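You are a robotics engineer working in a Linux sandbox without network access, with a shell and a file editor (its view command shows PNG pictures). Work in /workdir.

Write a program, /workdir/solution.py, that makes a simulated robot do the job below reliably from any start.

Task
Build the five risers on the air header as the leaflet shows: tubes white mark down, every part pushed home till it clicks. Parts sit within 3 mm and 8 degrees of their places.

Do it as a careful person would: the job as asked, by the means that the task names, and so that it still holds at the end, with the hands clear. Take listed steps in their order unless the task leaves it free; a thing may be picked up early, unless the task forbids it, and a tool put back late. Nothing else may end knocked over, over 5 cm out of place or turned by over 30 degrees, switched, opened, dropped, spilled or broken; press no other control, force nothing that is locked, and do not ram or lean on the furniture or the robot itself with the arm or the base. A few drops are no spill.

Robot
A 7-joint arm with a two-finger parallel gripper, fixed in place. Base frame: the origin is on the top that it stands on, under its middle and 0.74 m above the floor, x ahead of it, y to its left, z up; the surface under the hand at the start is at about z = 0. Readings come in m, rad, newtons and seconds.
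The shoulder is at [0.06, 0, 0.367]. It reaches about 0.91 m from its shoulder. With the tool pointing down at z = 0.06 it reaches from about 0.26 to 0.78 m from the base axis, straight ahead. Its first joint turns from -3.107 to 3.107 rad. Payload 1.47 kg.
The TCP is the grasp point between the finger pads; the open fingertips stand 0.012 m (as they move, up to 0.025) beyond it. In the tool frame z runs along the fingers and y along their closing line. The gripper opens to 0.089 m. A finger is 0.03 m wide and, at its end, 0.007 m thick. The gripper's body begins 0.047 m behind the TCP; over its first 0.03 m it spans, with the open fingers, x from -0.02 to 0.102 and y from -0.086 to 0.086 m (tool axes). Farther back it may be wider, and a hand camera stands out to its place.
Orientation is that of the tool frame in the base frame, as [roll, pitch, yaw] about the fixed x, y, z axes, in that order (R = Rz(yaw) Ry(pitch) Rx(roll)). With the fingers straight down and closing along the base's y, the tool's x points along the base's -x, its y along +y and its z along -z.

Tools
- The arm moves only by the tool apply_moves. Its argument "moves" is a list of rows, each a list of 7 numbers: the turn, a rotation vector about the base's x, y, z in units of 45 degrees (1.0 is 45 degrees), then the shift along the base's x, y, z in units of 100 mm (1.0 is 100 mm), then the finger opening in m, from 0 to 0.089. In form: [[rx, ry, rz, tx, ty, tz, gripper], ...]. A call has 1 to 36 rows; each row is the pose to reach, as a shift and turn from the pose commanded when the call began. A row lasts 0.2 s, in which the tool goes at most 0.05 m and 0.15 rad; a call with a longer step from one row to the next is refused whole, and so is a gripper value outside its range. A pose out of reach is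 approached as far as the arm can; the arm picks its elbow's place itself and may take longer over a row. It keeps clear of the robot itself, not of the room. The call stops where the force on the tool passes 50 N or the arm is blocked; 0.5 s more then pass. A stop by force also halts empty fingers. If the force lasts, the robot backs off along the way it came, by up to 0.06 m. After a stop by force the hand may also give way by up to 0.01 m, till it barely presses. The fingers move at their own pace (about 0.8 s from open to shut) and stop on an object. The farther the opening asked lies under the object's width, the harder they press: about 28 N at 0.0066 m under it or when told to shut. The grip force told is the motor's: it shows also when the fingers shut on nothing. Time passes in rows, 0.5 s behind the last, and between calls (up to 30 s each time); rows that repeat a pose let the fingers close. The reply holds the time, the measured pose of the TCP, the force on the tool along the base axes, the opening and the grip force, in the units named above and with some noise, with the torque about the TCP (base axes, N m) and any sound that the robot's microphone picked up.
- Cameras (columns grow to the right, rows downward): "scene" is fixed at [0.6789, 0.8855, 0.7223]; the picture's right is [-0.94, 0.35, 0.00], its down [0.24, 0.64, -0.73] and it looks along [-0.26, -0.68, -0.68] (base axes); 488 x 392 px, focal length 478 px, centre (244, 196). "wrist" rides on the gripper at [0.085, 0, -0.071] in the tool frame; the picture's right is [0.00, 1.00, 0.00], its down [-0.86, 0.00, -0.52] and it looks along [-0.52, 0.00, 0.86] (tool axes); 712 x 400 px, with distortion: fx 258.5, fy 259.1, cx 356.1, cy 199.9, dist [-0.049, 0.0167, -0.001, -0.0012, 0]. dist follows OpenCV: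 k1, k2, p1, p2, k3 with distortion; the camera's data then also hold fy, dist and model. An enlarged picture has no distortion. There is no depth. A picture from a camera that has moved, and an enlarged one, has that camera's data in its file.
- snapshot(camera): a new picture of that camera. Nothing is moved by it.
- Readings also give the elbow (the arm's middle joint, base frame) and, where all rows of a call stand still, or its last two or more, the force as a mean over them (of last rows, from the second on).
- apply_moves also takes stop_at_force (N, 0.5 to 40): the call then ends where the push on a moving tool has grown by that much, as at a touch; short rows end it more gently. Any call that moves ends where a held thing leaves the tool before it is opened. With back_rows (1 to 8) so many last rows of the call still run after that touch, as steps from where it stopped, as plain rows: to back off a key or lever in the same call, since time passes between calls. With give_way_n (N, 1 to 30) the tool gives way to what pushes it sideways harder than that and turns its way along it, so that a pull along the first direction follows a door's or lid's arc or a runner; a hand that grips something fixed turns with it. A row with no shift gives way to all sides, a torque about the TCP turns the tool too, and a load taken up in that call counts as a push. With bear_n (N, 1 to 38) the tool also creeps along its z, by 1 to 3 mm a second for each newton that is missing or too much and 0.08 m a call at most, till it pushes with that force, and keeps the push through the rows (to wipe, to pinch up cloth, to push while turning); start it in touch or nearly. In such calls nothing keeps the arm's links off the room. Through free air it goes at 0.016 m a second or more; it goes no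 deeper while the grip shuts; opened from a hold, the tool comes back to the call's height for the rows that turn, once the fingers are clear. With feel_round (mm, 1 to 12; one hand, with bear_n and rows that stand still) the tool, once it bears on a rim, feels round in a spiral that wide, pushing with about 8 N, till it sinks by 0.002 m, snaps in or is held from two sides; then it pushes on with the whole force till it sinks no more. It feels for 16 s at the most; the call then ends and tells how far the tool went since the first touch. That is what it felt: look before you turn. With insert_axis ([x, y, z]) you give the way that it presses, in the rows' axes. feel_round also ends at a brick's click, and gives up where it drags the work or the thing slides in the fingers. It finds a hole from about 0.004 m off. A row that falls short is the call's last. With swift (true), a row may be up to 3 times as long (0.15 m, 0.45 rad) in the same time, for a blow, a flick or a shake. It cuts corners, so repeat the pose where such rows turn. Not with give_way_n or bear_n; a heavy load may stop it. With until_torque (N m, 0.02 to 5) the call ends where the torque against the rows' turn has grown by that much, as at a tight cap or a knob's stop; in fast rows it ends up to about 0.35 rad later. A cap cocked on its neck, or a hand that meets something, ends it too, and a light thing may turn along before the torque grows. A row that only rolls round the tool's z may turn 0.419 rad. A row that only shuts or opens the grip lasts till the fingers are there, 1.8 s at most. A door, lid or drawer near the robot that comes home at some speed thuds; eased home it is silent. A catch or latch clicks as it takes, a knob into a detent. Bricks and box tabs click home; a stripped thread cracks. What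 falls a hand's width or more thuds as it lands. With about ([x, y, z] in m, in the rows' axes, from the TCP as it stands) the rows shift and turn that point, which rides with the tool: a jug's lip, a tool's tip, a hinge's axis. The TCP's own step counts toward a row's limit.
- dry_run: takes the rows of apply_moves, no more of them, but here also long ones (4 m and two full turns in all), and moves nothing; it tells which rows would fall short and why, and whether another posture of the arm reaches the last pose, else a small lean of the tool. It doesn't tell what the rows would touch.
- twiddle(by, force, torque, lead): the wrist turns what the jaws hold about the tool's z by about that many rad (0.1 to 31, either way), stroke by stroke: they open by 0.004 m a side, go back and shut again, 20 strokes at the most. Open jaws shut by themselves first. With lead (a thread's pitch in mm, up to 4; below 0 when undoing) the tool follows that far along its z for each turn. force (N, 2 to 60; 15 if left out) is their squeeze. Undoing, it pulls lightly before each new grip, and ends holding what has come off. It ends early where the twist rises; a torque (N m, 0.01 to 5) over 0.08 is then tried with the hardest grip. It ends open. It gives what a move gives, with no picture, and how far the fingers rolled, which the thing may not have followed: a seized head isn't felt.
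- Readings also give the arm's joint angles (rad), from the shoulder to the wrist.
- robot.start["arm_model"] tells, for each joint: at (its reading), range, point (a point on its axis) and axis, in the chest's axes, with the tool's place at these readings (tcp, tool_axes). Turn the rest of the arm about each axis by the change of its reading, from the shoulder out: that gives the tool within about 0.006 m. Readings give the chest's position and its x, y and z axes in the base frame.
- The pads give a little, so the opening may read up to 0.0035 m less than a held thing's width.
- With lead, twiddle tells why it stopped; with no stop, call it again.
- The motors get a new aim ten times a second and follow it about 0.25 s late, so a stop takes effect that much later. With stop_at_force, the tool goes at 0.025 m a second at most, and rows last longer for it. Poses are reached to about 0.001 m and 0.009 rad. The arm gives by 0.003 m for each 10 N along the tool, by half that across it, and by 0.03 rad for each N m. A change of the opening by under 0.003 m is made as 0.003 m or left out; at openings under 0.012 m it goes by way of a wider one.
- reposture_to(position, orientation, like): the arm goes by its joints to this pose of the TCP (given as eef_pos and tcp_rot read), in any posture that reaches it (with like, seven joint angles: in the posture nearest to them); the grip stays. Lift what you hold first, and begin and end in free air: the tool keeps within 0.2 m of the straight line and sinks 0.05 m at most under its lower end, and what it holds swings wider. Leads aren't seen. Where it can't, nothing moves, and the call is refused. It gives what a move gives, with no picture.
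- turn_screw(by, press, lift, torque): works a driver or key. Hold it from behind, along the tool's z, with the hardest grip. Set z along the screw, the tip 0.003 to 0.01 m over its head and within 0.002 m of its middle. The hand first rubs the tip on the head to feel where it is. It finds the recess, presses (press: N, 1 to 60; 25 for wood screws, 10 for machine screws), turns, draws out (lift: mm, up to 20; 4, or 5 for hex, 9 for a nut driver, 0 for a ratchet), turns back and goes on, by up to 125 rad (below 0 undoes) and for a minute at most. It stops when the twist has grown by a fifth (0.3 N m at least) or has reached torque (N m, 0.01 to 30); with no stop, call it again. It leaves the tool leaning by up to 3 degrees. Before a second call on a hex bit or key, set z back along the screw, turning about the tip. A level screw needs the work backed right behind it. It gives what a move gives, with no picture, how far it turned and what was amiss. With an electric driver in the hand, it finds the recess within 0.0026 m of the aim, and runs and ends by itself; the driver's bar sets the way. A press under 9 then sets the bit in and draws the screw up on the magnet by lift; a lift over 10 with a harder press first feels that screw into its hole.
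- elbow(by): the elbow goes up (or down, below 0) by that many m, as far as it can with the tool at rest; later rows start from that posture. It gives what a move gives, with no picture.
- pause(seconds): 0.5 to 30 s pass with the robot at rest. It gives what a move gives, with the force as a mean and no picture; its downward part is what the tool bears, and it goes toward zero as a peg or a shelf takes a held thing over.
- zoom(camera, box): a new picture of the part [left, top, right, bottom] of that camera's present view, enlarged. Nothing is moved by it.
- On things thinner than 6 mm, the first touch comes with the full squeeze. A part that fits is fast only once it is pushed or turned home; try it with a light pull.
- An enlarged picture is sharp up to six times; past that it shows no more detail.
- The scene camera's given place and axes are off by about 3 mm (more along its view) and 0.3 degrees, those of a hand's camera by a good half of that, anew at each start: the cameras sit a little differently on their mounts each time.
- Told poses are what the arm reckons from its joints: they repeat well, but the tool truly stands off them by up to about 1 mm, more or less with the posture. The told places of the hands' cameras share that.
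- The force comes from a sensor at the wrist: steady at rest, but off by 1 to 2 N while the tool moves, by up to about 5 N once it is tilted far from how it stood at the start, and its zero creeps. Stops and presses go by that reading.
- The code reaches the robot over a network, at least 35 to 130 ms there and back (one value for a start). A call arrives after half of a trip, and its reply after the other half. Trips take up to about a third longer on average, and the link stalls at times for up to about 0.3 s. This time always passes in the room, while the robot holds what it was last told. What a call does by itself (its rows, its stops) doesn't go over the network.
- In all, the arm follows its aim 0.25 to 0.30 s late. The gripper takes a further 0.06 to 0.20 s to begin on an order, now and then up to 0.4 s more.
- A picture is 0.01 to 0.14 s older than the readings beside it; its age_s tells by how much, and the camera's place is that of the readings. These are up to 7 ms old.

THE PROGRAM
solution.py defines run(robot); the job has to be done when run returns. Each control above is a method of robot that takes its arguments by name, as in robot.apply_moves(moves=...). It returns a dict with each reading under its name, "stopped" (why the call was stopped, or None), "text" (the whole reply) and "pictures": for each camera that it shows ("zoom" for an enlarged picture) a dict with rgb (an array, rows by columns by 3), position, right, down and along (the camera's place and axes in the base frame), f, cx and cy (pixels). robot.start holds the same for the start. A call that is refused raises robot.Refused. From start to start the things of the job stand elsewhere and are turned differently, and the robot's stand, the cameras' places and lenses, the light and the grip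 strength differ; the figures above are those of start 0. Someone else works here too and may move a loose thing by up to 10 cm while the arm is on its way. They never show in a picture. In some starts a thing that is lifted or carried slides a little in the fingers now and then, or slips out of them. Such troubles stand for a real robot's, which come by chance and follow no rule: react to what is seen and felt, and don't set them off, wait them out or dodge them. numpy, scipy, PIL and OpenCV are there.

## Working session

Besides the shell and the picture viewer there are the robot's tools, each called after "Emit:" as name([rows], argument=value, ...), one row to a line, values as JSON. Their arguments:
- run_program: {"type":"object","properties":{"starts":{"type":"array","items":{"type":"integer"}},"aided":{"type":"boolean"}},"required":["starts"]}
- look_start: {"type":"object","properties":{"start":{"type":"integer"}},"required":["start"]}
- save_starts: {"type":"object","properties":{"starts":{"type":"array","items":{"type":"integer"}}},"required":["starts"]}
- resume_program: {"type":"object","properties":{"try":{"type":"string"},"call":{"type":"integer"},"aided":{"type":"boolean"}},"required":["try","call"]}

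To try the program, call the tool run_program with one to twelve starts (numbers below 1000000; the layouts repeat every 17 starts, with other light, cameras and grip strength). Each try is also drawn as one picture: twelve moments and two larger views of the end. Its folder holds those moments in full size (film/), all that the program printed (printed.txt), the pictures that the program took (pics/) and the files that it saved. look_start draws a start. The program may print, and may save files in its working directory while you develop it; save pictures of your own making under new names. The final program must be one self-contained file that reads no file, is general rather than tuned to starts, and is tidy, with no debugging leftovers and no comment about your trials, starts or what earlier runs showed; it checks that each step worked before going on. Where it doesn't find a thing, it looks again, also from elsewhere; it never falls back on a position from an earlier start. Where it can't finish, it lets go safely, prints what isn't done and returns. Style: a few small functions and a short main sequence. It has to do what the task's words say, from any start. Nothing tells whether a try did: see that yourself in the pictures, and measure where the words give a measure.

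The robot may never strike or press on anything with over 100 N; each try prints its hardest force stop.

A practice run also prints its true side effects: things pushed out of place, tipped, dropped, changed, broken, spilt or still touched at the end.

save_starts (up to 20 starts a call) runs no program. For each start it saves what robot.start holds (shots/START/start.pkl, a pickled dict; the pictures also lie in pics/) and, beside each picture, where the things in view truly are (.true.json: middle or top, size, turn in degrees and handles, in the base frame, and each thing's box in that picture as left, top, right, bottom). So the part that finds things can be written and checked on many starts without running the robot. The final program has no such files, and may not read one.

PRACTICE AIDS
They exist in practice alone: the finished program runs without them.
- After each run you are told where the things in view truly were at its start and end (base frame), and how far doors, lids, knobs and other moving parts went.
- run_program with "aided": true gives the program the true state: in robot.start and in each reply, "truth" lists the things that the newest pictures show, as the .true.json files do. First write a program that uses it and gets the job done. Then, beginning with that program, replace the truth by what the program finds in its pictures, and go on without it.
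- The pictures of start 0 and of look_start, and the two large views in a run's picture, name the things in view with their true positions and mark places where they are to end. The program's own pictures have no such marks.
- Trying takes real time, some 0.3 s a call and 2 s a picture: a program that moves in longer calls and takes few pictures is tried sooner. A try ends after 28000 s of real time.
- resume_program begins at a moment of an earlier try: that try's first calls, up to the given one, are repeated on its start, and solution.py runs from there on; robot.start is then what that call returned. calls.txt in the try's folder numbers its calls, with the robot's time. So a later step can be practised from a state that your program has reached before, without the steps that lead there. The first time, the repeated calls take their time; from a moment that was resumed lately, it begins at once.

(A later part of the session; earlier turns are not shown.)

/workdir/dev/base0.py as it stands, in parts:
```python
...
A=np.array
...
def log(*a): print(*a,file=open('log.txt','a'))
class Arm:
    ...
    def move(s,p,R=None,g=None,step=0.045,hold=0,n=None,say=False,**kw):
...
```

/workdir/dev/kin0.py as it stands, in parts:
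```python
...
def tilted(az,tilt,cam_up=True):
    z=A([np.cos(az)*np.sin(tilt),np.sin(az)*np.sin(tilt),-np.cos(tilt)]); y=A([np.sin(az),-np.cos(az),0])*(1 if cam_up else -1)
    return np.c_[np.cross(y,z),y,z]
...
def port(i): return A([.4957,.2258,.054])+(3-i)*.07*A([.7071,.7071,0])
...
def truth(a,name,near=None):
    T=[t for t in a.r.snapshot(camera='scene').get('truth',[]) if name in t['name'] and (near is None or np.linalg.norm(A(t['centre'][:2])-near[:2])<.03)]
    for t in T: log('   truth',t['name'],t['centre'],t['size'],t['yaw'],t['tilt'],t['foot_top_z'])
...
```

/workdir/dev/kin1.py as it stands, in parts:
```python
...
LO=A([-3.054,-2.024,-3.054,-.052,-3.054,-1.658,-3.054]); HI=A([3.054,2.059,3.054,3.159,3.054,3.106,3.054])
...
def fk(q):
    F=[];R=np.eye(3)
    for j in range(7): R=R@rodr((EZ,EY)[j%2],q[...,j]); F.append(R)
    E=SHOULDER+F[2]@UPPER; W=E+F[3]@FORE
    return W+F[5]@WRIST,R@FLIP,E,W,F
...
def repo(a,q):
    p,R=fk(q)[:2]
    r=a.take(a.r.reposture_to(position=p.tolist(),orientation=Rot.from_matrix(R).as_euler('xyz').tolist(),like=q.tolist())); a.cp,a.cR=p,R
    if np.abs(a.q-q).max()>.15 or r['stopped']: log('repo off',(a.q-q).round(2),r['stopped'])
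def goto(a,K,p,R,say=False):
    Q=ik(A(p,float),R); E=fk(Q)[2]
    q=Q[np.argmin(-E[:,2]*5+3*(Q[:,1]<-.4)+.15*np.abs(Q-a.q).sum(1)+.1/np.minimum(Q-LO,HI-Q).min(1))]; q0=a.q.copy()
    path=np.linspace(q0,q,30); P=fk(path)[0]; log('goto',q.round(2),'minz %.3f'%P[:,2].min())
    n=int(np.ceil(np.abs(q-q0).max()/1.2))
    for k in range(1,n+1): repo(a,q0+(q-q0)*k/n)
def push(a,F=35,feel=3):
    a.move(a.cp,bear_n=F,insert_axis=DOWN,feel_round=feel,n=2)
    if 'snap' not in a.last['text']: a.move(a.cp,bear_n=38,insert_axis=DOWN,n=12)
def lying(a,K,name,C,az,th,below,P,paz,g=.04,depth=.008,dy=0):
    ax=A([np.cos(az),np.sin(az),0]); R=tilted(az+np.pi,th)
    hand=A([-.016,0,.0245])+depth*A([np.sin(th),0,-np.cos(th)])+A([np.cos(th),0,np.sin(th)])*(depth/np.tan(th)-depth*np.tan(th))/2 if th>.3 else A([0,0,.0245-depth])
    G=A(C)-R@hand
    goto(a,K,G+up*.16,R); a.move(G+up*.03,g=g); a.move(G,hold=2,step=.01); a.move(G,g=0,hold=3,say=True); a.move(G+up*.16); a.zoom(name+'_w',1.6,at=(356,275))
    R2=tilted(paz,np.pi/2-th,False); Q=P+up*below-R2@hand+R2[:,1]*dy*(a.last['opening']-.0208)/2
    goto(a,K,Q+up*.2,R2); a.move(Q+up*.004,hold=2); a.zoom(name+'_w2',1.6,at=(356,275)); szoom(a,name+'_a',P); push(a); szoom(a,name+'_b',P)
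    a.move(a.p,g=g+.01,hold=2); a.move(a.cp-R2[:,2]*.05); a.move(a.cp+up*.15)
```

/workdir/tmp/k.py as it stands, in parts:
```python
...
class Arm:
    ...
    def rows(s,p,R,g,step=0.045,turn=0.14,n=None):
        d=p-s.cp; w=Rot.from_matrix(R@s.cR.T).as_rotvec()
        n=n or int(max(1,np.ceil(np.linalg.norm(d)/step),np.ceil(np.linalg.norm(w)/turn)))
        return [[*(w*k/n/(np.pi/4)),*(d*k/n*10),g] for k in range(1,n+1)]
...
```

Emit:
resume_program(try="runs/007_start0", call=75, aided=true)

```text
start 0: the program crashed; ended at 183 s after 19 calls; force stops 0; side effects: pf check12 is still touched; picture: runs/009_start0/film.png
truly, at the start (base frame, m): short blue tube middle [0.688, 0.46, 0.031], turned -135.0 degrees; green-banded check valve middle [0.327, -0.12, 0.01], turned -107.0 degrees; short blue tube middle [0.66, 0.432, 0.031], turned -135.0 degrees; push-in gauge middle [0.517, 0.035, 0.022], turned 122.0 degrees; long blue tube middle [0.752, 0.397, 0.044], turned -135.0 degrees; red-handled valve middle [0.208, 0.069, 0.012], turned 88.0 degrees; short blue tube middle [0.631, 0.404, 0.031], turned -135.0 degrees; push-in coupler middle [0.393, -0.063, 0.01], turned 157.0 degrees; yellow dust plug middle [0.602, 0.171, 0.01], turned 108.0 degrees; long blue tube middle [0.723, 0.368, 0.044], turned -135.0 degrees; black end cap middle [0.433, 0.269, 0.01], turned -111.0 degrees; long blue tube middle [0.695, 0.34, 0.044], turned -135.0 degrees; red-handled valve middle [0.254, 0.114, 0.01], turned 11.0 degrees; short blue tube middle [0.72, 0.429, 0.031], turned -135.0 degrees; push-in coupler middle [0.265, -0.065, 0.02], turned 131.0 degrees; yellow dust plug middle [0.312, -0.177, 0.01], turned 116.0 degrees
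truly, at the end (base frame, m): short blue tube middle [0.688, 0.46, 0.031], turned -135.0 degrees; green-banded check valve middle [0.327, -0.12, 0.171], turned -107.0 degrees; short blue tube middle [0.66, 0.432, 0.031], turned -135.0 degrees; push-in gauge middle [0.517, 0.035, 0.022], turned 122.0 degrees; long blue tube middle [0.544, 0.276, 0.075], turned -120.0 degrees; red-handled valve middle [0.208, 0.069, 0.012], turned 88.0 degrees; short blue tube middle [0.396, 0.127, 0.062], turned -136.0 degrees; push-in coupler middle [0.393, -0.063, 0.01], turned 157.0 degrees; yellow dust plug middle [0.602, 0.171, 0.01], turned 108.0 degrees; long blue tube middle [0.495, 0.226, 0.075], turned -135.0 degrees; black end cap middle [0.433, 0.269, 0.01], turned -111.0 degrees; long blue tube middle [0.445, 0.177, 0.075], turned -136.0 degrees; red-handled valve middle [0.254, 0.114, 0.01], turned 11.0 degrees; short blue tube middle [0.72, 0.429, 0.031], turned -135.0 degrees; push-in coupler middle [0.265, -0.065, 0.02], turned 131.0 degrees; yellow dust plug middle [0.312, -0.177, 0.01], turned 116.0 degrees
Traceback (most recent call last):
  File "solution.py", line 155, in run
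    log('green'); lying(a,K,'green',[.327,-.12,.01],rad(163),rad(20),.025,port(1)+up*.034,rad(-5),depth=.008)
                  ~~~~~^^^^^^^^^^^^^^^^^^^^^^^^^^^^^^^^^^^^^^^^^^^^^^^^^^^^^^^^^^^^^^^^^^^^^^^^^^^^^^^^^^^^^^
  File "solution.py", line 149, in lying
    goto(a,K,Q+up*.2,R2); a.move(Q+up*.004,hold=2); a.zoom(name+'_w2',1.6,at=(356,275)); szoom(a,name+'_a',P); push(a); szoom(a,name+'_b',P)
    ~~~~^^^^^^^^^^^^^^^^
  File "solution.py", line 139, in goto
    for k in range(1,n+1): repo(a,q0+(q-q0)*k/n)
                           ~~~~^^^^^^^^^^^^^^^^^
  File "solution.py", line 132, in repo
    r=a.take(a.r.reposture_to(position=p.tolist(),orientation=Rot.from_matrix(R).as_euler('xyz').tolist(),like=q.tolist())); a.cp,a.cR=p,R
             ~~~~~~~~~~~~~~~~^^^^^^^^^^^^^^^^^^^^^^^^^^^^^^^^^^^^^^^^^^^^^^^^^^^^^^^^^^^^^^^^^^^^^^^^^^^^^^^^^^^^^^^^^^^^^
Refused: it found no way there; nothing moved
```

```bash
cd /workdir; sed 's/  */ /g' runs/009_start0/log.txt | cut -c1-300
```

```text
goto [ 0.18 0.46 0.38 1.84 -0.22 0.88 -0.12] minz 0.200
t=164.8 p [545.9 277.7 118. ] err [ 1.2 2.4 -21. ] [-0.4 -0. -0.7] F [-3.7, -2.6, 9.7] T [-0.2, 0.09, 0.01] open 0.0124 28.3 ['the tool went since the first touch: [0.0005, 0.002, -0.0006]']
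t=167.8 p [550.1 281.2 96. ] err [ 4.2 3.5 -22. ] [ 0.8 -0.6 0.6] F [-4.4, -2.5, 25.5] T [-0.15, 0.21, -0.01] open 0.0124 27.9 ['heard: snap']
green
goto [-1.08 -0.2 0.4 2.68 -2.56 -0.38 2.25] minz 0.179
t=181.9 p [ 324.7 -118.9 30.3] err [ 0.5 0.3 -0.2] [-0.1 0. 0.1] F [-0.3, 0.3, -0.2] T [-0.03, -0.02, -0.01] open 0.0208 27.5 []
goto [ 0.1 0.31 0.74 2.14 -1.92 1. -0.86] minz 0.191
```

```bash
cd /workdir; cat dev/base0.py dev/kin0.py dev/kin1.py > solution.py; cat >> solution.py <<'E'
def run(robot):
    a=Arm(robot); rng=np.random.default_rng(0); D=[]
    a.move(a.cp+[0,.1,.1],g=.03)
    def ok(q):
        p,R,E,W,F=fk(q); return (p[...,2]>.36)&(W[...,2]>.36)&(p[...,0]>.15)&(W[...,0]>.1)&(E[...,2]>.4)&(p[...,1]>-.2)
    for k in range(260):
        while 1:
            q=a.q+rng.uniform(-1,1,7)*rng.choice([.4,1,2.5])*A([.5,.5,.7,.7,1,1,1])
            if (q>LO+.12).all() and (q<HI-.12).all() and abs(q[2])<1.5 and ok(q) and ok(np.linspace(a.q,q,12))[3:].all(): break
        q0=a.q.copy(); t=a.last['time']
        try: repo(a,q); D.append((q0,q,a.q.copy(),a.last['time']-t,a.last['stopped']))
        except robot.Refused as e: D.append((q0,q,None,0,str(e)))
    pickle.dump(D,open('D.pkl','wb'))
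E
```

```text
(no output)
```

Emit:
run_program(starts=[0])

```text
start 0: the program ran to its end; ended at 382 s after 261 calls; force stops 0; side effects: none; picture: runs/010_start0/film.png
truly, at the start (base frame, m): short blue tube middle [0.688, 0.46, 0.031], turned -135.0 degrees; green-banded check valve middle [0.327, -0.12, 0.01], turned -107.0 degrees; short blue tube middle [0.66, 0.432, 0.031], turned -135.0 degrees; push-in gauge middle [0.517, 0.035, 0.022], turned 122.0 degrees; long blue tube middle [0.752, 0.397, 0.044], turned -135.0 degrees; red-handled valve middle [0.208, 0.069, 0.012], turned 88.0 degrees; short blue tube middle [0.631, 0.404, 0.031], turned -135.0 degrees; push-in coupler middle [0.393, -0.063, 0.01], turned 157.0 degrees; yellow dust plug middle [0.602, 0.171, 0.01], turned 108.0 degrees; long blue tube middle [0.723, 0.368, 0.044], turned -135.0 degrees; black end cap middle [0.433, 0.269, 0.01], turned -111.0 degrees; long blue tube middle [0.695, 0.34, 0.044], turned -135.0 degrees; red-handled valve middle [0.254, 0.114, 0.01], turned 11.0 degrees; short blue tube middle [0.72, 0.429, 0.031], turned -135.0 degrees; push-in coupler middle [0.265, -0.065, 0.02], turned 131.0 degrees; yellow dust plug middle [0.312, -0.177, 0.01], turned 116.0 degrees
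truly, at the end (base frame, m): short blue tube middle [0.688, 0.46, 0.031], turned -135.0 degrees; green-banded check valve middle [0.327, -0.12, 0.01], turned -107.0 degrees; short blue tube middle [0.66, 0.432, 0.031], turned -135.0 degrees; push-in gauge middle [0.517, 0.035, 0.022], turned 122.0 degrees; long blue tube middle [0.752, 0.397, 0.044], turned -135.0 degrees; red-handled valve middle [0.208, 0.069, 0.012], turned 88.0 degrees; short blue tube middle [0.631, 0.404, 0.031], turned -135.0 degrees; push-in coupler middle [0.393, -0.063, 0.01], turned 157.0 degrees; yellow dust plug middle [0.602, 0.171, 0.01], turned 108.0 degrees; long blue tube middle [0.723, 0.368, 0.044], turned -135.0 degrees; black end cap middle [0.433, 0.269, 0.01], turned -111.0 degrees; long blue tube middle [0.695, 0.34, 0.044], turned -135.0 degrees; red-handled valve middle [0.254, 0.114, 0.01], turned 11.0 degrees; short blue tube middle [0.72, 0.429, 0.031], turned -135.0 degrees; push-in coupler middle [0.265, -0.065, 0.02], turned 131.0 degrees; yellow dust plug middle [0.312, -0.177, 0.01], turned 116.0 degrees
```

```bash
cd /workdir; cat dev/base0.py dev/kin0.py dev/kin1.py > tmp/k.py; cat >> tmp/k.py <<'E'
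D=pickle.load(open('runs/010_start0/D.pkl','rb'))
np.set_printoptions(precision=2)
from collections import Counter
print(Counter(d[4] for d in D))
for q0,q,qr,t,s in D:
    P=fk(np.linspace(q0,q,30))[0]; L=np.linspace(P[0],P[-1],30); dev=np.linalg.norm(P-L,axis=1).max(); sink=min(P[0,2],P[-1,2])-P[:,2].min()
    if qr is None or np.abs(qr-q).max()>.3: print('REF' if qr is None else 'off',q0,q,'dev %.2f sink %.2f'%(dev,sink),None if qr is None else (qr-q), '%.1f'%t)
x=A([(np.abs(d[2]-d[0]).max(),d[3],np.abs(d[2]-d[1]).max()) for d in D if d[2] is not None]); print(np.percentile(x[:,2],[50,90,99]), np.polyfit(x[:,0],x[:,1],1))
E
python3 tmp/k.py | cut -c1-200 | head -50
```

```text
Counter({None: 241, 'it found no way there; nothing moved': 19})
off [-1.46 -0.82  1.34  2.13  1.5   0.58  2.58] [-1.03 -0.35  0.66  2.64  2.46  1.5   1.88] dev 0.04 sink 0.00 [ 0.5   0.08 -0.48 -0.02 -0.07 -0.11 -0.11] 2.1
off [-0.43 -0.55  0.27  2.64  2.41  1.57  2.1 ] [-0.56 -0.39  0.45  2.73  2.78  1.91  2.3 ] dev 0.01 sink 0.00 [ 0.74  0.03 -0.74 -0.02 -0.21 -0.12 -0.21] 1.5
REF [-0.16 -0.81  0.29  1.78  0.41  1.89  2.39] [-0.2  -0.9   0.55  1.86  0.74  1.72  2.34] dev 0.01 sink 0.00 None 0.0
off [0.14 0.38 0.33 0.88 0.49 1.91 2.23] [-0.47 -0.1   0.54  1.91  0.19 -0.38  0.67] dev 0.12 sink 0.00 [-0.85 -0.22  0.72 -0.35  2.13  0.42 -1.88] 4.7
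off [-1.58 -0.59  1.48  1.78  2.07  0.65 -0.52] [-1.51 -1.06  1.11  2.45  1.23 -0.06 -0.37] dev 0.10 sink 0.07 [ 0.84  0.79 -0.42 -0.17  0.2  -0.83 -0.67] 2.5
off [ 0.06 -0.33  0.29  0.87  1.22 -0.92  0.43] [ 0.12 -0.06  0.25  1.41  0.67 -0.94 -0.23] dev 0.03 sink 0.00 [ 2.32 -0.57 -1.26 -0.12 -0.5  -0.27 -0.88] 3.6
REF [ 2.59 -0.55 -0.6   0.46  1.17 -1.26 -1.22] [ 2.72 -0.89 -0.74  0.45  1.17 -0.62 -1.23] dev 0.01 sink 0.00 None 0.0
off [ 0.67  0.19  0.    0.3  -0.45  0.22 -2.62] [ 0.77  0.39  0.69  0.38 -0.57  0.65 -1.79] dev 0.04 sink 0.00 [ 0.07 -0.08 -0.33  0.11  0.3  -0.07 -0.05] 2.0
off [ 1.    0.48  0.38  0.77 -0.27  0.84 -2.1 ] [ 1.05  0.69  0.58  0.12  0.61  0.75 -1.69] dev 0.04 sink 0.00 [-0.27 -0.26  0.12  0.5   0.29 -0.15 -0.23] 2.2
REF [-0.31 -0.65  0.09  2.   -0.53  0.42  2.2 ] [-0.51 -0.8   0.27  1.75 -0.9   0.09  1.94] dev 0.03 sink 0.00 None 0.0
REF [ 0.39  0.28  1.05  0.65 -1.92  2.59  1.99] [ 0.4   0.18  0.97  0.51 -1.94  2.93  1.77] dev 0.01 sink 0.00 None 0.0
REF [ 0.22  0.27  0.88  0.56 -1.86  2.88  1.78] [ 0.07  0.29  0.72  0.73 -1.71  2.96  1.39] dev 0.00 sink 0.00 None 0.0
REF [ 0.22  0.27  0.88  0.56 -1.86  2.88  1.78] [ 0.27  0.54  0.66  1.17 -1.97  2.06  1.65] dev 0.05 sink 0.00 None 0.0
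REF [ 0.22  0.27  0.88  0.56 -1.86  2.88  1.78] [ 0.19  0.43  1.    0.48 -1.81  2.98  2.07] dev 0.00 sink 0.00 None 0.0
off [ 0.22  0.27  0.88  0.56 -1.86  2.88  1.78] [ 0.24  0.42  1.01  0.84 -1.99  2.9   1.88] dev 0.00 sink 0.00 [ 0.23 -0.07 -0.46 -0.03  0.29 -0.11  0.04] 1.2
REF [ 0.47  0.35  0.55  0.81 -1.7   2.79  1.93] [ 0.48  0.34  0.43  0.88 -1.52  2.93  2.25] dev 0.00 sink 0.00 None 0.0
REF [ 0.47  0.35  0.55  0.81 -1.7   2.79  1.93] [ 0.64  0.34  0.78  1.02 -1.82  2.97  2.23] dev 0.01 sink 0.00 None 0.0
REF [ 0.47  0.35  0.55  0.81 -1.7   2.79  1.93] [ 0.46  0.48  0.47  0.76 -1.88  2.94  2.27] dev 0.00 sink 0.00 None 0.0
REF [ 0.2   0.5   0.33  0.68 -2.25  2.04  2.46] [ 0.08  0.78  0.13  0.83 -1.66  2.9   2.85] dev 0.04 sink 0.00 None 0.0
REF [ 0.23  0.7   0.42  0.78 -1.92  1.28  2.48] [ 0.08  0.99 -0.2   0.82 -2.65  2.21  2.88] dev 0.09 sink 0.00 None 0.0
off [ 1.54 -1.05 -0.74  2.23  0.01  0.24  0.95] [ 1.59 -1.44 -0.41  2.16  0.25  0.97  1.36] dev 0.03 sink 0.00 [-0.81  0.39 -0.06 -0.09  0.79  0.5  -0.55] 2.2
REF [ 0.49 -0.53 -0.49  1.74  1.25  1.88  0.36] [ 0.45 -0.55 -0.7   2.    1.5   1.65  0.48] dev 0.01 sink 0.00 None 0.0
off [ 1.15  0.04 -0.12  1.54 -0.33  2.74  2.56] [ 1.83 -0.84 -0.72  0.75 -0.37  2.9   1.44] dev 0.09 sink 0.00 [-0.28  0.19 -0.31  0.08  0.08 -0.11 -0.5 ] 3.5
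REF [ 1.   -0.24 -0.81  0.47  0.07  2.77  1.12] [ 0.32  0.44  0.1   1.04 -2.21  2.47 -0.07] dev 0.06 sink 0.02 None 0.0
REF [ 0.73 -0.24 -0.9   0.68 -0.05  2.83  1.69] [ 1.07  0.42  0.11  0.67 -1.73  2.29  2.6 ] dev 0.07 sink 0.00 None 0.0
off [ 0.77 -0.07 -1.1   0.45  0.14  2.77  1.4 ] [ 1.51 -1.17 -1.2   1.93  0.63  2.02  2.5 ] dev 0.07 sink 0.00 [-0.16  0.5  -0.19 -0.06  0.2   0.33 -0.35] 2.4
REF [ 1.32 -0.34 -0.98  1.78  1.18  2.54  1.82] [ 1.19 -0.32 -1.08  1.93  1.45  2.67  1.63] dev 0.00 sink 0.00 None 0.0
REF [ 1.32 -0.34 -0.98  1.78  1.18  2.54  1.82] [ 1.75 -0.41 -1.27  2.19  2.1   2.7   2.05] dev 0.03 sink 0.00 None 0.0
REF [ 1.32 -0.34 -0.98  1.78  1.18  2.54  1.82] [ 1.41 -0.2  -1.17  2.44  2.07  2.1   0.93] dev 0.04 sink 0.00 None 0.0
REF [ 0.5  -0.45  0.67  2.42  1.86 -0.53  0.47] [ 0.35 -0.85  0.74  2.96  1.89 -1.09  0.28] dev 0.03 sink 0.00 None 0.0
off [ 0.74 -1.09 -0.39  2.52  1.45 -0.56  1.98] [ 0.26 -0.31  0.35  2.66 -0.15 -1.31  0.48] dev 0.13 sink 0.00 [ 0.18 -0.47 -0.13 -0.07  3.14  2.08 -3.02] 5.9
[0.03 0.12 1.62] [1.07 1.02]
```

```bash
cd /workdir; tail -12 runs/009_start0/calls.txt | tr '\n' ';'; cat dev/base0.py dev/kin0.py dev/kin1.py > solution.py; cat >> solution.py <<'E'
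def run(robot):
    a=Arm(robot); a.g=0; q0=a.q.copy(); log(q0,a.p)
    qt=A([0.1,0.31,0.74,2.14,-1.92,1.0,-0.86])
    for f in (.33,.3,.2,.1,.33,.5,.66,.8,1):
        q=q0+(qt-q0)*f
        try: repo(a,q); log(f,'ok',q.round(2),a.p)
        except robot.Refused as e: log(f,q.round(2),fk(q)[0],e)
E
```

```text
82 146.4 s apply_moves;83 164.8 s apply_moves;84 167.8 s apply_moves;85 170.2 s apply_moves;86 171.4 s apply_moves;87 173.7 s reposture_to;88 175.8 s reposture_to;89 178.3 s apply_moves;90 179.9 s apply_moves;91 181.9 s apply_moves;92 183.3 s apply_moves;93 183.3 s zoom;
```

Emit:
resume_program(try="runs/009_start0", call=93)

```text
start 0: the program ran to its end; ended at 195 s after 9 calls; force stops 0; side effects: pf check12 is still touched; picture: runs/011_start0/film.png
truly, at the start (base frame, m): short blue tube middle [0.688, 0.46, 0.031], turned -135.0 degrees; green-banded check valve middle [0.327, -0.12, 0.01], turned -107.0 degrees; short blue tube middle [0.66, 0.432, 0.031], turned -135.0 degrees; push-in gauge middle [0.517, 0.035, 0.022], turned 122.0 degrees; long blue tube middle [0.752, 0.397, 0.044], turned -135.0 degrees; red-handled valve middle [0.208, 0.069, 0.012], turned 88.0 degrees; short blue tube middle [0.631, 0.404, 0.031], turned -135.0 degrees; push-in coupler middle [0.393, -0.063, 0.01], turned 157.0 degrees; yellow dust plug middle [0.602, 0.171, 0.01], turned 108.0 degrees; long blue tube middle [0.723, 0.368, 0.044], turned -135.0 degrees; black end cap middle [0.433, 0.269, 0.01], turned -111.0 degrees; long blue tube middle [0.695, 0.34, 0.044], turned -135.0 degrees; red-handled valve middle [0.254, 0.114, 0.01], turned 11.0 degrees; short blue tube middle [0.72, 0.429, 0.031], turned -135.0 degrees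; push-in coupler middle [0.265, -0.065, 0.02], turned 131.0 degrees; yellow dust plug middle [0.312, -0.177, 0.01], turned 116.0 degrees
truly, at the end (base frame, m): short blue tube middle [0.688, 0.46, 0.031], turned -135.0 degrees; green-banded check valve middle [0.594, 0.326, 0.312], turned 84.0 degrees; short blue tube middle [0.66, 0.432, 0.031], turned -135.0 degrees; push-in gauge middle [0.517, 0.035, 0.022], turned 122.0 degrees; long blue tube middle [0.544, 0.276, 0.075], turned -120.0 degrees; red-handled valve middle [0.208, 0.069, 0.012], turned 88.0 degrees; push-in coupler middle [0.393, -0.063, 0.01], turned 157.0 degrees; yellow dust plug middle [0.602, 0.171, 0.01], turned 108.0 degrees; long blue tube middle [0.495, 0.226, 0.075], turned -135.0 degrees; black end cap middle [0.433, 0.269, 0.01], turned -111.0 degrees; long blue tube middle [0.445, 0.177, 0.075], turned -136.0 degrees; red-handled valve middle [0.254, 0.114, 0.01], turned 11.0 degrees; short blue tube middle [0.72, 0.429, 0.031], turned -135.0 degrees; push-in coupler middle [0.265, -0.065, 0.02], turned 131.0 degrees; yellow dust plug middle [0.312, -0.177, 0.01], turned 116.0 degrees; short blue tube middle [0.692, 0.4, 0.031], turned -135.0 degrees
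```

```bash
cd /workdir; sed 's/  */ /g' runs/011_start0/log.txt | cut -c1-300
```

```text
[-2.166 -0.953 1.251 2.84 -1.67 -1.096 1.412] [ 0.3244 -0.1194 0.1911]
0.33 ok [-1.42 -0.54 1.08 2.61 -1.75 -0.4 0.66] [ 0.4722 -0.0367 0.2545]
0.3 ok [-1.49 -0.57 1.1 2.63 -1.74 -0.47 0.73] [ 0.4597 -0.0486 0.2471]
0.2 ok [-1.71 -0.7 1.15 2.7 -1.72 -0.68 0.96] [ 0.4146 -0.0809 0.2244]
0.1 ok [-1.94 -0.83 1.2 2.77 -1.69 -0.89 1.18] [ 0.3689 -0.1046 0.2059]
0.33 ok [-1.42 -0.54 1.08 2.61 -1.75 -0.4 0.66] [ 0.4726 -0.0369 0.2548]
0.5 ok [-1.03 -0.32 1. 2.49 -1.8 -0.05 0.28] [0.5354 0.0396 0.294 ]
0.66 ok [-0.67 -0.12 0.91 2.38 -1.84 0.29 -0.09] [0.5742 0.1232 0.3182]
0.8 ok [-0.35 0.06 0.84 2.28 -1.87 0.58 -0.41] [0.5901 0.2047 0.3258]
1 ok [ 0.1 0.31 0.74 2.14 -1.92 1. -0.86] [0.5737 0.3278 0.3143]
```

```bash
cd /workdir; python3 - <<'E'
s=open('dev/kin1.py').read()
s=s.replace("/1.2))","/.6))").replace("+.1/np.minimum(Q-LO,HI-Q).min(1)","+.3/np.minimum(Q-LO,HI-Q)[:,4:].min(1)+5*(Q[:,5]>1.9)+5*(Q[:,5]<-1)")
s=s.replace("depth=.008,dy=0):","depth=.008,dy=0,skip=False):").replace("    goto(a,K,G+up*.16,R); a.move","    if not skip: goto(a,K,G+up*.16,R); a.move")
s=s.replace("n=2)\n    if 'snap' not in a.last['text']: a.move(a.cp,bear_n=38,insert_axis=DOWN,n=12)","n=2)\n    if 'snap' not in a.last['text']: a.move(a.cp,bear_n=35,insert_axis=DOWN,give_way_n=2,n=12)")
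open('dev/kin1.py','w').write(s)
E
cat dev/base0.py dev/kin0.py dev/kin1.py > solution.py; cat >> solution.py <<'E'
def run(robot):
    a=Arm(robot);K=None; rad=np.radians; a.g=0
    log('green'); lying(a,K,'green',[.327,-.12,.01],rad(163),rad(20),.025,port(1)+up*.034,rad(-5),depth=.008,skip=True)
    truth(a,'green')
    log('white flipped'); lying(a,K,'white',[.338,.216,.01],rad(44),rad(10),.023,port(5)+up*.034,rad(-25),g=.05,dy=-1)
    truth(a,'white')
    log('cap'); lying(a,K,'cap',A([.433,.269,.01])+.002*A([-.93,.36,0]),rad(159),rad(40),.015,port(3)+up*.060,rad(-25))
    truth(a,'cap')
E
```

```text
(no output)
```

Emit:
resume_program(try="runs/009_start0", call=93, aided=true)

```text
start 0: the program crashed; ended at 185 s after 2 calls; force stops 0; side effects: pf check12 is still touched; picture: runs/012_start0/film.png
truly, at the start (base frame, m): short blue tube middle [0.688, 0.46, 0.031], turned -135.0 degrees; green-banded check valve middle [0.327, -0.12, 0.01], turned -107.0 degrees; short blue tube middle [0.66, 0.432, 0.031], turned -135.0 degrees; push-in gauge middle [0.517, 0.035, 0.022], turned 122.0 degrees; long blue tube middle [0.752, 0.397, 0.044], turned -135.0 degrees; red-handled valve middle [0.208, 0.069, 0.012], turned 88.0 degrees; short blue tube middle [0.631, 0.404, 0.031], turned -135.0 degrees; push-in coupler middle [0.393, -0.063, 0.01], turned 157.0 degrees; yellow dust plug middle [0.602, 0.171, 0.01], turned 108.0 degrees; long blue tube middle [0.723, 0.368, 0.044], turned -135.0 degrees; black end cap middle [0.433, 0.269, 0.01], turned -111.0 degrees; long blue tube middle [0.695, 0.34, 0.044], turned -135.0 degrees; red-handled valve middle [0.254, 0.114, 0.01], turned 11.0 degrees; short blue tube middle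 [0.72, 0.429, 0.031], turned -135.0 degrees; push-in coupler middle [0.265, -0.065, 0.02], turned 131.0 degrees; yellow dust plug middle [0.312, -0.177, 0.01], turned 116.0 degrees
truly, at the end (base frame, m): short blue tube middle [0.688, 0.46, 0.031], turned -135.0 degrees; green-banded check valve middle [0.444, -0.073, 0.218], turned -52.0 degrees; short blue tube middle [0.66, 0.432, 0.031], turned -135.0 degrees; push-in gauge middle [0.517, 0.035, 0.022], turned 122.0 degrees; long blue tube middle [0.544, 0.276, 0.075], turned -120.0 degrees; red-handled valve middle [0.208, 0.069, 0.012], turned 88.0 degrees; short blue tube middle [0.396, 0.127, 0.062], turned -136.0 degrees; push-in coupler middle [0.393, -0.063, 0.01], turned 157.0 degrees; yellow dust plug middle [0.602, 0.171, 0.01], turned 108.0 degrees; long blue tube middle [0.495, 0.226, 0.075], turned -135.0 degrees; black end cap middle [0.433, 0.269, 0.01], turned -111.0 degrees; long blue tube middle [0.445, 0.177, 0.075], turned -136.0 degrees; red-handled valve middle [0.254, 0.114, 0.01], turned 11.0 degrees; short blue tube middle [0.72, 0.429, 0.031], turned -135.0 degrees; push-in coupler middle [0.265, -0.065, 0.02], turned 131.0 degrees; yellow dust plug middle [0.312, -0.177, 0.01], turned 116.0 degrees
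Traceback (most recent call last):
  File "solution.py", line 153, in run
    log('green'); lying(a,K,'green',[.327,-.12,.01],rad(163),rad(20),.025,port(1)+up*.034,rad(-5),depth=.008,skip=True)
                  ~~~~~^^^^^^^^^^^^^^^^^^^^^^^^^^^^^^^^^^^^^^^^^^^^^^^^^^^^^^^^^^^^^^^^^^^^^^^^^^^^^^^^^^^^^^^^^^^^^^^^
  File "solution.py", line 149, in lying
    goto(a,K,Q+up*.2,R2); a.move(Q+up*.004,hold=2); a.zoom(name+'_w2',1.6,at=(356,275)); szoom(a,name+'_a',P); push(a); szoom(a,name+'_b',P)
    ~~~~^^^^^^^^^^^^^^^^
  File "solution.py", line 139, in goto
    for k in range(1,n+1): repo(a,q0+(q-q0)*k/n)
                           ~~~~^^^^^^^^^^^^^^^^^
  File "solution.py", line 132, in repo
    r=a.take(a.r.reposture_to(position=p.tolist(),orientation=Rot.from_matrix(R).as_euler('xyz').tolist(),like=q.tolist())); a.cp,a.cR=p,R
             ~~~~~~~~~~~~~~~~^^^^^^^^^^^^^^^^^^^^^^^^^^^^^^^^^^^^^^^^^^^^^^^^^^^^^^^^^^^^^^^^^^^^^^^^^^^^^^^^^^^^^^^^^^^^^
Refused: it found no way there; nothing moved
```

```bash
cd /workdir; sed 's/  */ /g' runs/012_start0/log.txt | cut -c1-300
```

```text
green
goto [ 0.1 0.31 0.74 2.14 -1.92 1. -0.86] minz 0.191
```

```bash
cd /workdir; python3 - <<'E'
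s=open('dev/kin1.py').read()
s=s.replace("""    for k in range(1,n+1): repo(a,q0+(q-q0)*k/n)""","""    f=0
    while f<1:
        for st in (1,1.5,.6,2.2,.3):
            g=min(1,f+st/n+1e-9)
            try: repo(a,q0+(q-q0)*g); f=g; break
            except a.r.Refused: log('refused',a.q,(q0+(q-q0)*g).round(2))
        else: raise Exception('stuck')""")
open('dev/kin1.py','w').write(s)
E
tail -9 solution.py > tmp/run.py; grep -q "^def run" tmp/run.py && sed -i -n '/^def run/,$p' tmp/run.py; cat dev/base0.py dev/kin0.py dev/kin1.py tmp/run.py > solution.py
```

```text
(no output)
```

Emit:
resume_program(try="runs/009_start0", call=93, aided=true)

```text
start 0: the program crashed; ended at 193 s after 11 calls; force stops 0; side effects: pf check12 is still touched; picture: runs/013_start0/film.png
truly, at the start (base frame, m): short blue tube middle [0.688, 0.46, 0.031], turned -135.0 degrees; green-banded check valve middle [0.327, -0.12, 0.01], turned -107.0 degrees; short blue tube middle [0.66, 0.432, 0.031], turned -135.0 degrees; push-in gauge middle [0.517, 0.035, 0.022], turned 122.0 degrees; long blue tube middle [0.752, 0.397, 0.044], turned -135.0 degrees; red-handled valve middle [0.208, 0.069, 0.012], turned 88.0 degrees; short blue tube middle [0.631, 0.404, 0.031], turned -135.0 degrees; push-in coupler middle [0.393, -0.063, 0.01], turned 157.0 degrees; yellow dust plug middle [0.602, 0.171, 0.01], turned 108.0 degrees; long blue tube middle [0.723, 0.368, 0.044], turned -135.0 degrees; black end cap middle [0.433, 0.269, 0.01], turned -111.0 degrees; long blue tube middle [0.695, 0.34, 0.044], turned -135.0 degrees; red-handled valve middle [0.254, 0.114, 0.01], turned 11.0 degrees; short blue tube middle [0.72, 0.429, 0.031], turned -135.0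 degrees; push-in coupler middle [0.265, -0.065, 0.02], turned 131.0 degrees; yellow dust plug middle [0.312, -0.177, 0.01], turned 116.0 degrees
truly, at the end (base frame, m): short blue tube middle [0.688, 0.46, 0.031], turned -135.0 degrees; green-banded check valve middle [0.594, 0.325, 0.118], turned 84.0 degrees; short blue tube middle [0.66, 0.432, 0.031], turned -135.0 degrees; push-in gauge middle [0.517, 0.035, 0.022], turned 122.0 degrees; long blue tube middle [0.544, 0.276, 0.075], turned -120.0 degrees; short blue tube middle [0.396, 0.127, 0.062], turned -136.0 degrees; push-in coupler middle [0.393, -0.063, 0.01], turned 157.0 degrees; yellow dust plug middle [0.602, 0.171, 0.01], turned 108.0 degrees; long blue tube middle [0.445, 0.177, 0.075], turned -136.0 degrees; short blue tube middle [0.72, 0.429, 0.031], turned -135.0 degrees; push-in coupler middle [0.265, -0.065, 0.02], turned 131.0 degrees; yellow dust plug middle [0.312, -0.177, 0.01], turned 116.0 degrees; short blue tube middle [0.692, 0.4, 0.031], turned -135.0 degrees; short blue tube middle [0.594, 0.325, 0.062], turned -135.0 degrees; air header leaflet middle [0.68, -0.078, 0.133], turned -135.0 degrees
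Traceback (most recent call last):
  File "solution.py", line 159, in run
    log('green'); lying(a,K,'green',[.327,-.12,.01],rad(163),rad(20),.025,port(1)+up*.034,rad(-5),depth=.008,skip=True)
                  ~~~~~^^^^^^^^^^^^^^^^^^^^^^^^^^^^^^^^^^^^^^^^^^^^^^^^^^^^^^^^^^^^^^^^^^^^^^^^^^^^^^^^^^^^^^^^^^^^^^^^
  File "solution.py", line 155, in lying
    goto(a,K,Q+up*.2,R2); a.move(Q+up*.004,hold=2); a.zoom(name+'_w2',1.6,at=(356,275)); szoom(a,name+'_a',P); push(a); szoom(a,name+'_b',P)
                                                                                         ~~~~~^^^^^^^^^^^^^^^
  File "solution.py", line 84, in szoom
    sc=a.r.start['pictures']['scene']; d=A(P)-sc['position']; z=d@sc['along']
       ~~~~~~~~~~~~~~~~~~~~~^^^^^^^^^
KeyError: 'scene'
```

```bash
cd /workdir; sed 's/  */ /g' runs/013_start0/log.txt | cut -c1-300
```

```text
green
goto [ 0.1 0.31 0.74 2.14 -1.92 1. -0.86] minz 0.191
refused [-1.588 -0.618 1.112 2.669 -1.735 -0.555 0.838] [-1.03 -0.32 1. 2.49 -1.8 -0.05 0.28]
refused [-1.588 -0.618 1.112 2.669 -1.735 -0.555 0.838] [-0.75 -0.17 0.93 2.4 -1.83 0.21 -0.01]
refused [-1.278 -0.466 1.063 2.562 -1.749 -0.265 0.49 ] [-0.7 -0.13 0.92 2.39 -1.83 0.27 -0.06]
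refused [-1.278 -0.466 1.063 2.562 -1.749 -0.265 0.49 ] [-0.41 0.02 0.86 2.3 -1.87 0.53 -0.35]
```

```bash
cd /workdir; sed -i "s/sc=a.r.start\['pictures'\]\['scene'\];/sc=a.r.snapshot(camera='scene')['pictures']['scene'] if not hasattr(a,'sc') else a.sc; a.sc=sc;/" dev/kin0.py; cat dev/base0.py dev/kin0.py dev/kin1.py > solution.py; cat >> solution.py <<'E'
def run(robot):
    a=Arm(robot); rng=np.random.default_rng(0); D=[]; a.g=0
    a.move(a.cp+[.1,.2,.2])
    def ok(q):
        p,R,E,W,F=fk(q); return (p[...,2]>.33)&(W[...,2]>.33)&(p[...,0]>.25)&(W[...,0]>.2)&(E[...,2]>.4)&(p[...,1]>-.2)&(q[...,1]>-.4)&(q[...,5]<1.9)&(q[...,5]>-1)
    for k in range(200):
        while 1:
            q=a.q+rng.uniform(-1,1,7)*rng.choice([.4,1,2])*A([.5,.5,.7,.7,1,1,1])
            if (q>LO+.12).all() and (q<HI-.12).all() and abs(q[2])<1.5 and ok(q) and ok(np.linspace(a.q,q,12))[6:].all(): break
        q0=a.q.copy(); t=a.last['time']
        try: repo(a,q); D.append((q0,q,a.q.copy(),a.last['time']-t,a.last['stopped']))
        except robot.Refused as e: D.append((q0,q,None,0,str(e)))
    pickle.dump(D,open('D.pkl','wb')); log(a.last['opening'])
E
```

```text
(no output)
```

Emit:
resume_program(try="runs/009_start0", call=93)

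```text
start 0: the simulator could not run this start; take another
```

```bash
cd /workdir; tail -1 runs/014_start0/log.txt; cat dev/base0.py dev/kin0.py dev/kin1.py > tmp/k.py; cat >> tmp/k.py <<'E'
D=pickle.load(open('runs/014_start0/D.pkl','rb'))
np.set_printoptions(precision=2)
from collections import Counter
print(Counter(d[4] for d in D)); rows=[]
for q0,q,qr,t,s in D:
    P,R=fk(np.linspace(q0,q,30))[:2]; L=np.linspace(P[0],P[-1],30); dev=np.linalg.norm(P-L,axis=1).max(); sink=min(P[0,2],P[-1,2])-P[:,2].min()
    ang=Rot.from_matrix(R[-1]@R[0].T).magnitude(); u=R[0].T@up; tl=np.arccos(np.clip((R@u)[:,2],-1,1))
    rows.append((qr is None, np.abs(q-q0).max(),ang,tl[-1],tl.max(),np.linalg.norm(P[-1]-P[0]),dev,sink,0 if qr is None else np.abs(qr-q).max()))
r=A(rows); r=r[np.argsort(r[:,3])]
print(r[r[:,0]==1][:14]); print(r[r[:,0]==0][-10:]); print((r[:,-1]>.3).sum())
E
python3 tmp/k.py | cut -c1-200 | head -50
```

```text
tail: cannot open 'runs/014_start0/log.txt' for reading: No such file or directory
Traceback (most recent call last):
  File "/workdir/tmp/k.py", line 157, in <module>
    D=pickle.load(open('runs/014_start0/D.pkl','rb'))
                  ~~~~^^^^^^^^^^^^^^^^^^^^^^^^^^^^^^
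FileNotFoundError: [Errno 2] No such file or directory: 'runs/014_start0/D.pkl'
```

```bash
cd /workdir; ls runs; ls runs/014* ; ps aux | grep -c solution
```

```text
002_start1
003_start0
004_start0
005_start0
006_start0
007_start0
008_start0
009_start0
010_start0
011_start0
012_start0
013_start0
014_start0
pics
printed.txt
solution.py
1
```

```bash
cd /workdir; cat runs/014_start0/printed.txt | head; sed -i '1a import signal; signal.alarm(600)' dev/base0.py; cat dev/base0.py dev/kin0.py dev/kin1.py > solution.py; cat >> solution.py <<'E'
def run(robot):
    a=Arm(robot); rng=np.random.default_rng(0); D=[]; a.g=0
    goto(a,None,[.55,.25,.42],tilted(.5,.8))
    def ok(q):
        p,R,E,W,F=fk(q); return (p[...,2]>.33)&(W[...,2]>.33)&(p[...,0]>.25)&(W[...,0]>.1)&(E[...,2]>.4)&(p[...,1]>-.2)&(q[...,1]>-.5)&(q[...,5]<1.9)&(q[...,5]>-1)
    for k in range(160):
        for _ in range(500):
            q=a.q+rng.uniform(-1,1,7)*rng.choice([.4,1,2])*A([.5,.5,.7,.7,1,1,1])
            if (q>LO+.12).all() and (q<HI-.12).all() and abs(q[2])<1.5 and ok(q) and ok(np.linspace(a.q,q,12))[6:].all(): break
        else: break
        q0=a.q.copy(); t=a.last['time']
        try: repo(a,q); D.append((q0,q,a.q.copy(),a.last['time']-t,a.last['stopped']))
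        except robot.Refused as e: D.append((q0,q,None,0,str(e)))
        pickle.dump(D,open('D.pkl','wb'))
    log(a.last['opening'])
E
```

```text
(no output)
```

Emit:
resume_program(try="runs/009_start0", call=93)

```text
start 0: the program ran to its end; ended at 424 s after 162 calls; force stops 0; side effects: pf check12 is still touched; picture: runs/015_start0/film.png
truly, at the start (base frame, m): short blue tube middle [0.688, 0.46, 0.031], turned -135.0 degrees; green-banded check valve middle [0.327, -0.12, 0.01], turned -107.0 degrees; short blue tube middle [0.66, 0.432, 0.031], turned -135.0 degrees; push-in gauge middle [0.517, 0.035, 0.022], turned 122.0 degrees; long blue tube middle [0.752, 0.397, 0.044], turned -135.0 degrees; red-handled valve middle [0.208, 0.069, 0.012], turned 88.0 degrees; short blue tube middle [0.631, 0.404, 0.031], turned -135.0 degrees; push-in coupler middle [0.393, -0.063, 0.01], turned 157.0 degrees; yellow dust plug middle [0.602, 0.171, 0.01], turned 108.0 degrees; long blue tube middle [0.723, 0.368, 0.044], turned -135.0 degrees; black end cap middle [0.433, 0.269, 0.01], turned -111.0 degrees; long blue tube middle [0.695, 0.34, 0.044], turned -135.0 degrees; red-handled valve middle [0.254, 0.114, 0.01], turned 11.0 degrees; short blue tube middle [0.72, 0.429, 0.031], turned -135.0 degrees; push-in coupler middle [0.265, -0.065, 0.02], turned 131.0 degrees; yellow dust plug middle [0.312, -0.177, 0.01], turned 116.0 degrees
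truly, at the end (base frame, m): short blue tube middle [0.688, 0.46, 0.031], turned -135.0 degrees; green-banded check valve middle [0.358, 0.416, 0.434], turned -49.0 degrees; short blue tube middle [0.66, 0.432, 0.031], turned -135.0 degrees; push-in gauge middle [0.517, 0.035, 0.022], turned 122.0 degrees; long blue tube middle [0.544, 0.276, 0.075], turned -120.0 degrees; red-handled valve middle [0.208, 0.069, 0.012], turned 88.0 degrees; short blue tube middle [0.396, 0.127, 0.062], turned -136.0 degrees; push-in coupler middle [0.393, -0.063, 0.01], turned 157.0 degrees; yellow dust plug middle [0.602, 0.171, 0.01], turned 108.0 degrees; long blue tube middle [0.495, 0.226, 0.075], turned -135.0 degrees; black end cap middle [0.433, 0.269, 0.01], turned -111.0 degrees; long blue tube middle [0.445, 0.177, 0.075], turned -136.0 degrees; red-handled valve middle [0.254, 0.114, 0.01], turned 11.0 degrees; short blue tube middle [0.72, 0.429, 0.031], turned -135.0 degrees; push-in coupler middle [0.265, -0.065, 0.02], turned 131.0 degrees; yellow dust plug middle [0.312, -0.177, 0.01], turned 116.0 degrees
```

```bash
cd /workdir; tail -1 runs/015_start0/log.txt; sed -i 's/014_start0/015_start0/' tmp/k.py; python3 tmp/k.py | cut -c1-200 | head -50
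```

```text
0.0208
Counter({None: 146, 'it found no way there; nothing moved': 14})
[[1.   0.63 0.29 0.23 0.23 0.11 0.02 0.   0.  ]
 [1.   0.37 0.8  0.58 0.58 0.22 0.01 0.   0.  ]
 [1.   0.63 1.02 0.6  0.6  0.34 0.08 0.   0.  ]
 [1.   0.7  0.8  0.62 0.62 0.69 0.12 0.   0.  ]
 [1.   1.69 1.02 0.7  0.94 0.43 0.19 0.   0.  ]
 [1.   0.71 1.03 0.98 0.98 0.34 0.05 0.   0.  ]
 [1.   0.97 1.65 1.09 1.09 0.18 0.05 0.   0.  ]
 [1.   1.96 1.91 1.22 1.42 0.51 0.22 0.   0.  ]
 [1.   0.88 1.76 1.32 1.32 0.46 0.07 0.   0.  ]
 [1.   0.95 2.25 1.41 1.41 0.5  0.08 0.   0.  ]
 [1.   0.91 1.46 1.46 1.46 0.43 0.06 0.   0.  ]
 [1.   0.87 1.73 1.68 1.68 0.5  0.07 0.   0.  ]
 [1.   1.49 2.42 2.38 2.38 0.29 0.06 0.   0.  ]
 [1.   1.69 3.13 2.85 2.85 0.4  0.1  0.02 0.  ]]
[[0.   0.55 1.23 1.   1.   0.39 0.06 0.   0.11]
 [0.   0.72 1.2  1.13 1.13 0.45 0.05 0.   0.02]
 [0.   0.55 1.18 1.15 1.15 0.17 0.02 0.   0.04]
 [0.   0.72 1.24 1.24 1.24 0.37 0.03 0.   0.02]
 [0.   0.74 1.28 1.27 1.27 0.33 0.03 0.   0.05]
 [0.   0.99 1.46 1.32 1.32 0.5  0.07 0.   0.08]
 [0.   0.66 1.4  1.37 1.37 0.42 0.04 0.   0.07]
 [0.   0.88 1.66 1.42 1.42 0.13 0.01 0.   0.13]
 [0.   1.96 1.68 1.43 1.43 0.62 0.08 0.   0.13]
 [0.   0.94 1.7  1.62 1.62 0.62 0.11 0.   0.02]]
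0
```

```bash
cd /workdir; cat >> tmp/k.py <<'E'
print()
def feat(q0,q):
    P,R=fk(np.linspace(q0,q,30))[:2]; return P,R
for q0,q,qr,t,s in D:
    if qr is None:
        P,R=feat(q0,q); print(q0,q,P[0],P[-1],'zz',R[0,2,2].round(2),R[-1,2,2].round(2))
E
python3 tmp/k.py | tail -14 | sed 's/  */ /g'
```

```text
[-1.48 -0.45 1.5 1.85 -2.05 -0.76 2.2 ] [-0.7 0.19 1.44 1.1 -0.84 0.94 1.27] [0.55 0.25 0.42] [0.62 0.23 0.84] zz -0.7 -0.34
[-0.57 -0.25 1.18 2.12 -1.4 0.58 2.45] [-0.33 -0.16 0.77 2.27 -2.37 -0.19 1.77] [0.57 0.29 0.48] [0.47 0.28 0.33] zz -0.31 -0.67
[-0.87 -0.13 1.29 1.99 -0.98 -0.24 2.1 ] [-1.16 0.01 1.3 2.34 -2.67 0.84 0.59] [0.57 0.38 0.58] [0.66 0.02 0.4 ] zz -0.26 0.0
[-1.06 -0.31 0.81 2.21 -1.26 0.01 1.74] [-0.92 -0.4 0.68 1.96 -1.44 -0.34 1.37] [ 0.63 -0.06 0.49] [0.62 0.08 0.67] zz -0.4 -0.11
[-0.88 -0.39 1.28 1.52 -0.46 0.09 1.45] [-1.13 0.01 0.59 2.19 -1.16 -0.45 1.92] [0.52 0.42 0.84] [ 0.63 -0.15 0.47] zz 0.1 -0.39
[-0.78 -0.39 1.01 1.37 -0.67 0.39 1.41] [-0.95 -0.05 0.99 1.84 -1.34 -0.32 0.88] [0.53 0.27 0.94] [0.66 0.18 0.63] zz 0.18 -0.17
[-0.58 -0.33 0.28 1.17 -1.31 0.24 -0.83] [-0.86 0. 0.62 1.84 -0.8 -0.53 0.05] [ 0.43 -0.04 1.11] [ 0.68 -0.01 0.73] zz 0.61 0.11
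[-0.73 -0.24 0.52 1.26 -1.53 0.28 -1.13] [-1.04 -0.04 0.58 1.57 -2.44 -0.37 -1.49] [ 0.54 -0.02 1.03] [ 0.64 -0.17 0.63] zz 0.5 -0.25
[-0.69 -0.21 0.52 1.28 -1.48 0.23 -1.32] [-1.07 0.04 1.15 0.66 -0.92 -0.32 -1.65] [ 0.57 -0.01 1. ] [0.32 0.11 1.2 ] zz 0.44 0.87
[-0.03 0.08 0.74 0.99 -2.15 0.83 -1.83] [ 0.37 0.52 0.57 1.1 -1.28 -0.08 -0.87] [0.53 0.2 1.06] [0.55 0.58 0.73] zz 0.65 0.06
[-0.32 -0.13 0.82 1.98 -1.79 0.07 0.4 ] [-1.23 -0.06 1.39 1.88 -0.3 -0.41 1.23] [0.56 0.36 0.53] [0.67 0.17 0.72] zz -0.29 0.08
[-0.42 0.12 0.63 1.76 -1.92 0.18 0.33] [-0.1 0.17 0. 1.57 -2.37 -0.4 0.63] [0.72 0.15 0.55] [0.7 0.05 0.52] zz -0.22 -0.42
[-0.24 0.23 0.85 2.01 -1.85 0.16 2.26] [-0.63 0.23 1.2 1.51 -0.99 -0.71 2.82] [0.56 0.38 0.38] [0.49 0.36 0.87] zz -0.53 0.45
[ 0.38 -0.23 0.22 1.83 -2.8 -0.84 2.9 ] [ 1.11 0.37 -0.62 0.45 -0.85 1.12 1.88] [0.37 0.31 0.5 ] [0.52 0.26 0.99] zz -0.74 0.05
```

```bash
cd /workdir; cat dev/base0.py dev/kin0.py dev/kin1.py tmp/run.py > solution.py
```

```text
(no output)
```

Emit:
resume_program(try="runs/009_start0", call=93, aided=true)

```text
start 0: the program ran to its end; ended at 283 s after 67 calls; force stops 1, the hardest at 65 N; side effects: none; picture: runs/016_start0/film.png
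truly, at the start (base frame, m): short blue tube middle [0.688, 0.46, 0.031], turned -135.0 degrees; green-banded check valve middle [0.327, -0.12, 0.01], turned -107.0 degrees; short blue tube middle [0.66, 0.432, 0.031], turned -135.0 degrees; push-in gauge middle [0.517, 0.035, 0.022], turned 122.0 degrees; long blue tube middle [0.752, 0.397, 0.044], turned -135.0 degrees; red-handled valve middle [0.208, 0.069, 0.012], turned 88.0 degrees; short blue tube middle [0.631, 0.404, 0.031], turned -135.0 degrees; push-in coupler middle [0.393, -0.063, 0.01], turned 157.0 degrees; yellow dust plug middle [0.602, 0.171, 0.01], turned 108.0 degrees; long blue tube middle [0.723, 0.368, 0.044], turned -135.0 degrees; black end cap middle [0.433, 0.269, 0.01], turned -111.0 degrees; long blue tube middle [0.695, 0.34, 0.044], turned -135.0 degrees; red-handled valve middle [0.254, 0.114, 0.01], turned 11.0 degrees; short blue tube middle [0.72, 0.429, 0.031], turned -135.0 degrees; push-in coupler middle [0.265, -0.065, 0.02], turned 131.0 degrees; yellow dust plug middle [0.312, -0.177, 0.01], turned 116.0 degrees
truly, at the end (base frame, m): short blue tube middle [0.688, 0.46, 0.031], turned -135.0 degrees; green-banded check valve middle [0.594, 0.325, 0.097], turned 84.0 degrees; short blue tube middle [0.66, 0.432, 0.031], turned -135.0 degrees; push-in gauge middle [0.517, 0.035, 0.022], turned 122.0 degrees; long blue tube middle [0.544, 0.276, 0.075], turned -120.0 degrees; red-handled valve middle [0.208, 0.069, 0.012], turned 88.0 degrees; short blue tube middle [0.396, 0.127, 0.062], turned -136.0 degrees; push-in coupler middle [0.393, -0.063, 0.01], turned 157.0 degrees; yellow dust plug middle [0.602, 0.171, 0.01], turned 108.0 degrees; long blue tube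 middle [0.495, 0.226, 0.075], turned -135.0 degrees; black end cap middle [0.495, 0.226, 0.111], turned 64.0 degrees; long blue tube middle [0.445, 0.177, 0.075], turned -136.0 degrees; red-handled valve middle [0.254, 0.114, 0.01], turned 11.0 degrees; short blue tube middle [0.72, 0.429, 0.031], turned -135.0 degrees; yellow dust plug middle [0.312, -0.177, 0.01], turned 116.0 degrees; short blue tube middle [0.692, 0.4, 0.031], turned -135.0 degrees
```

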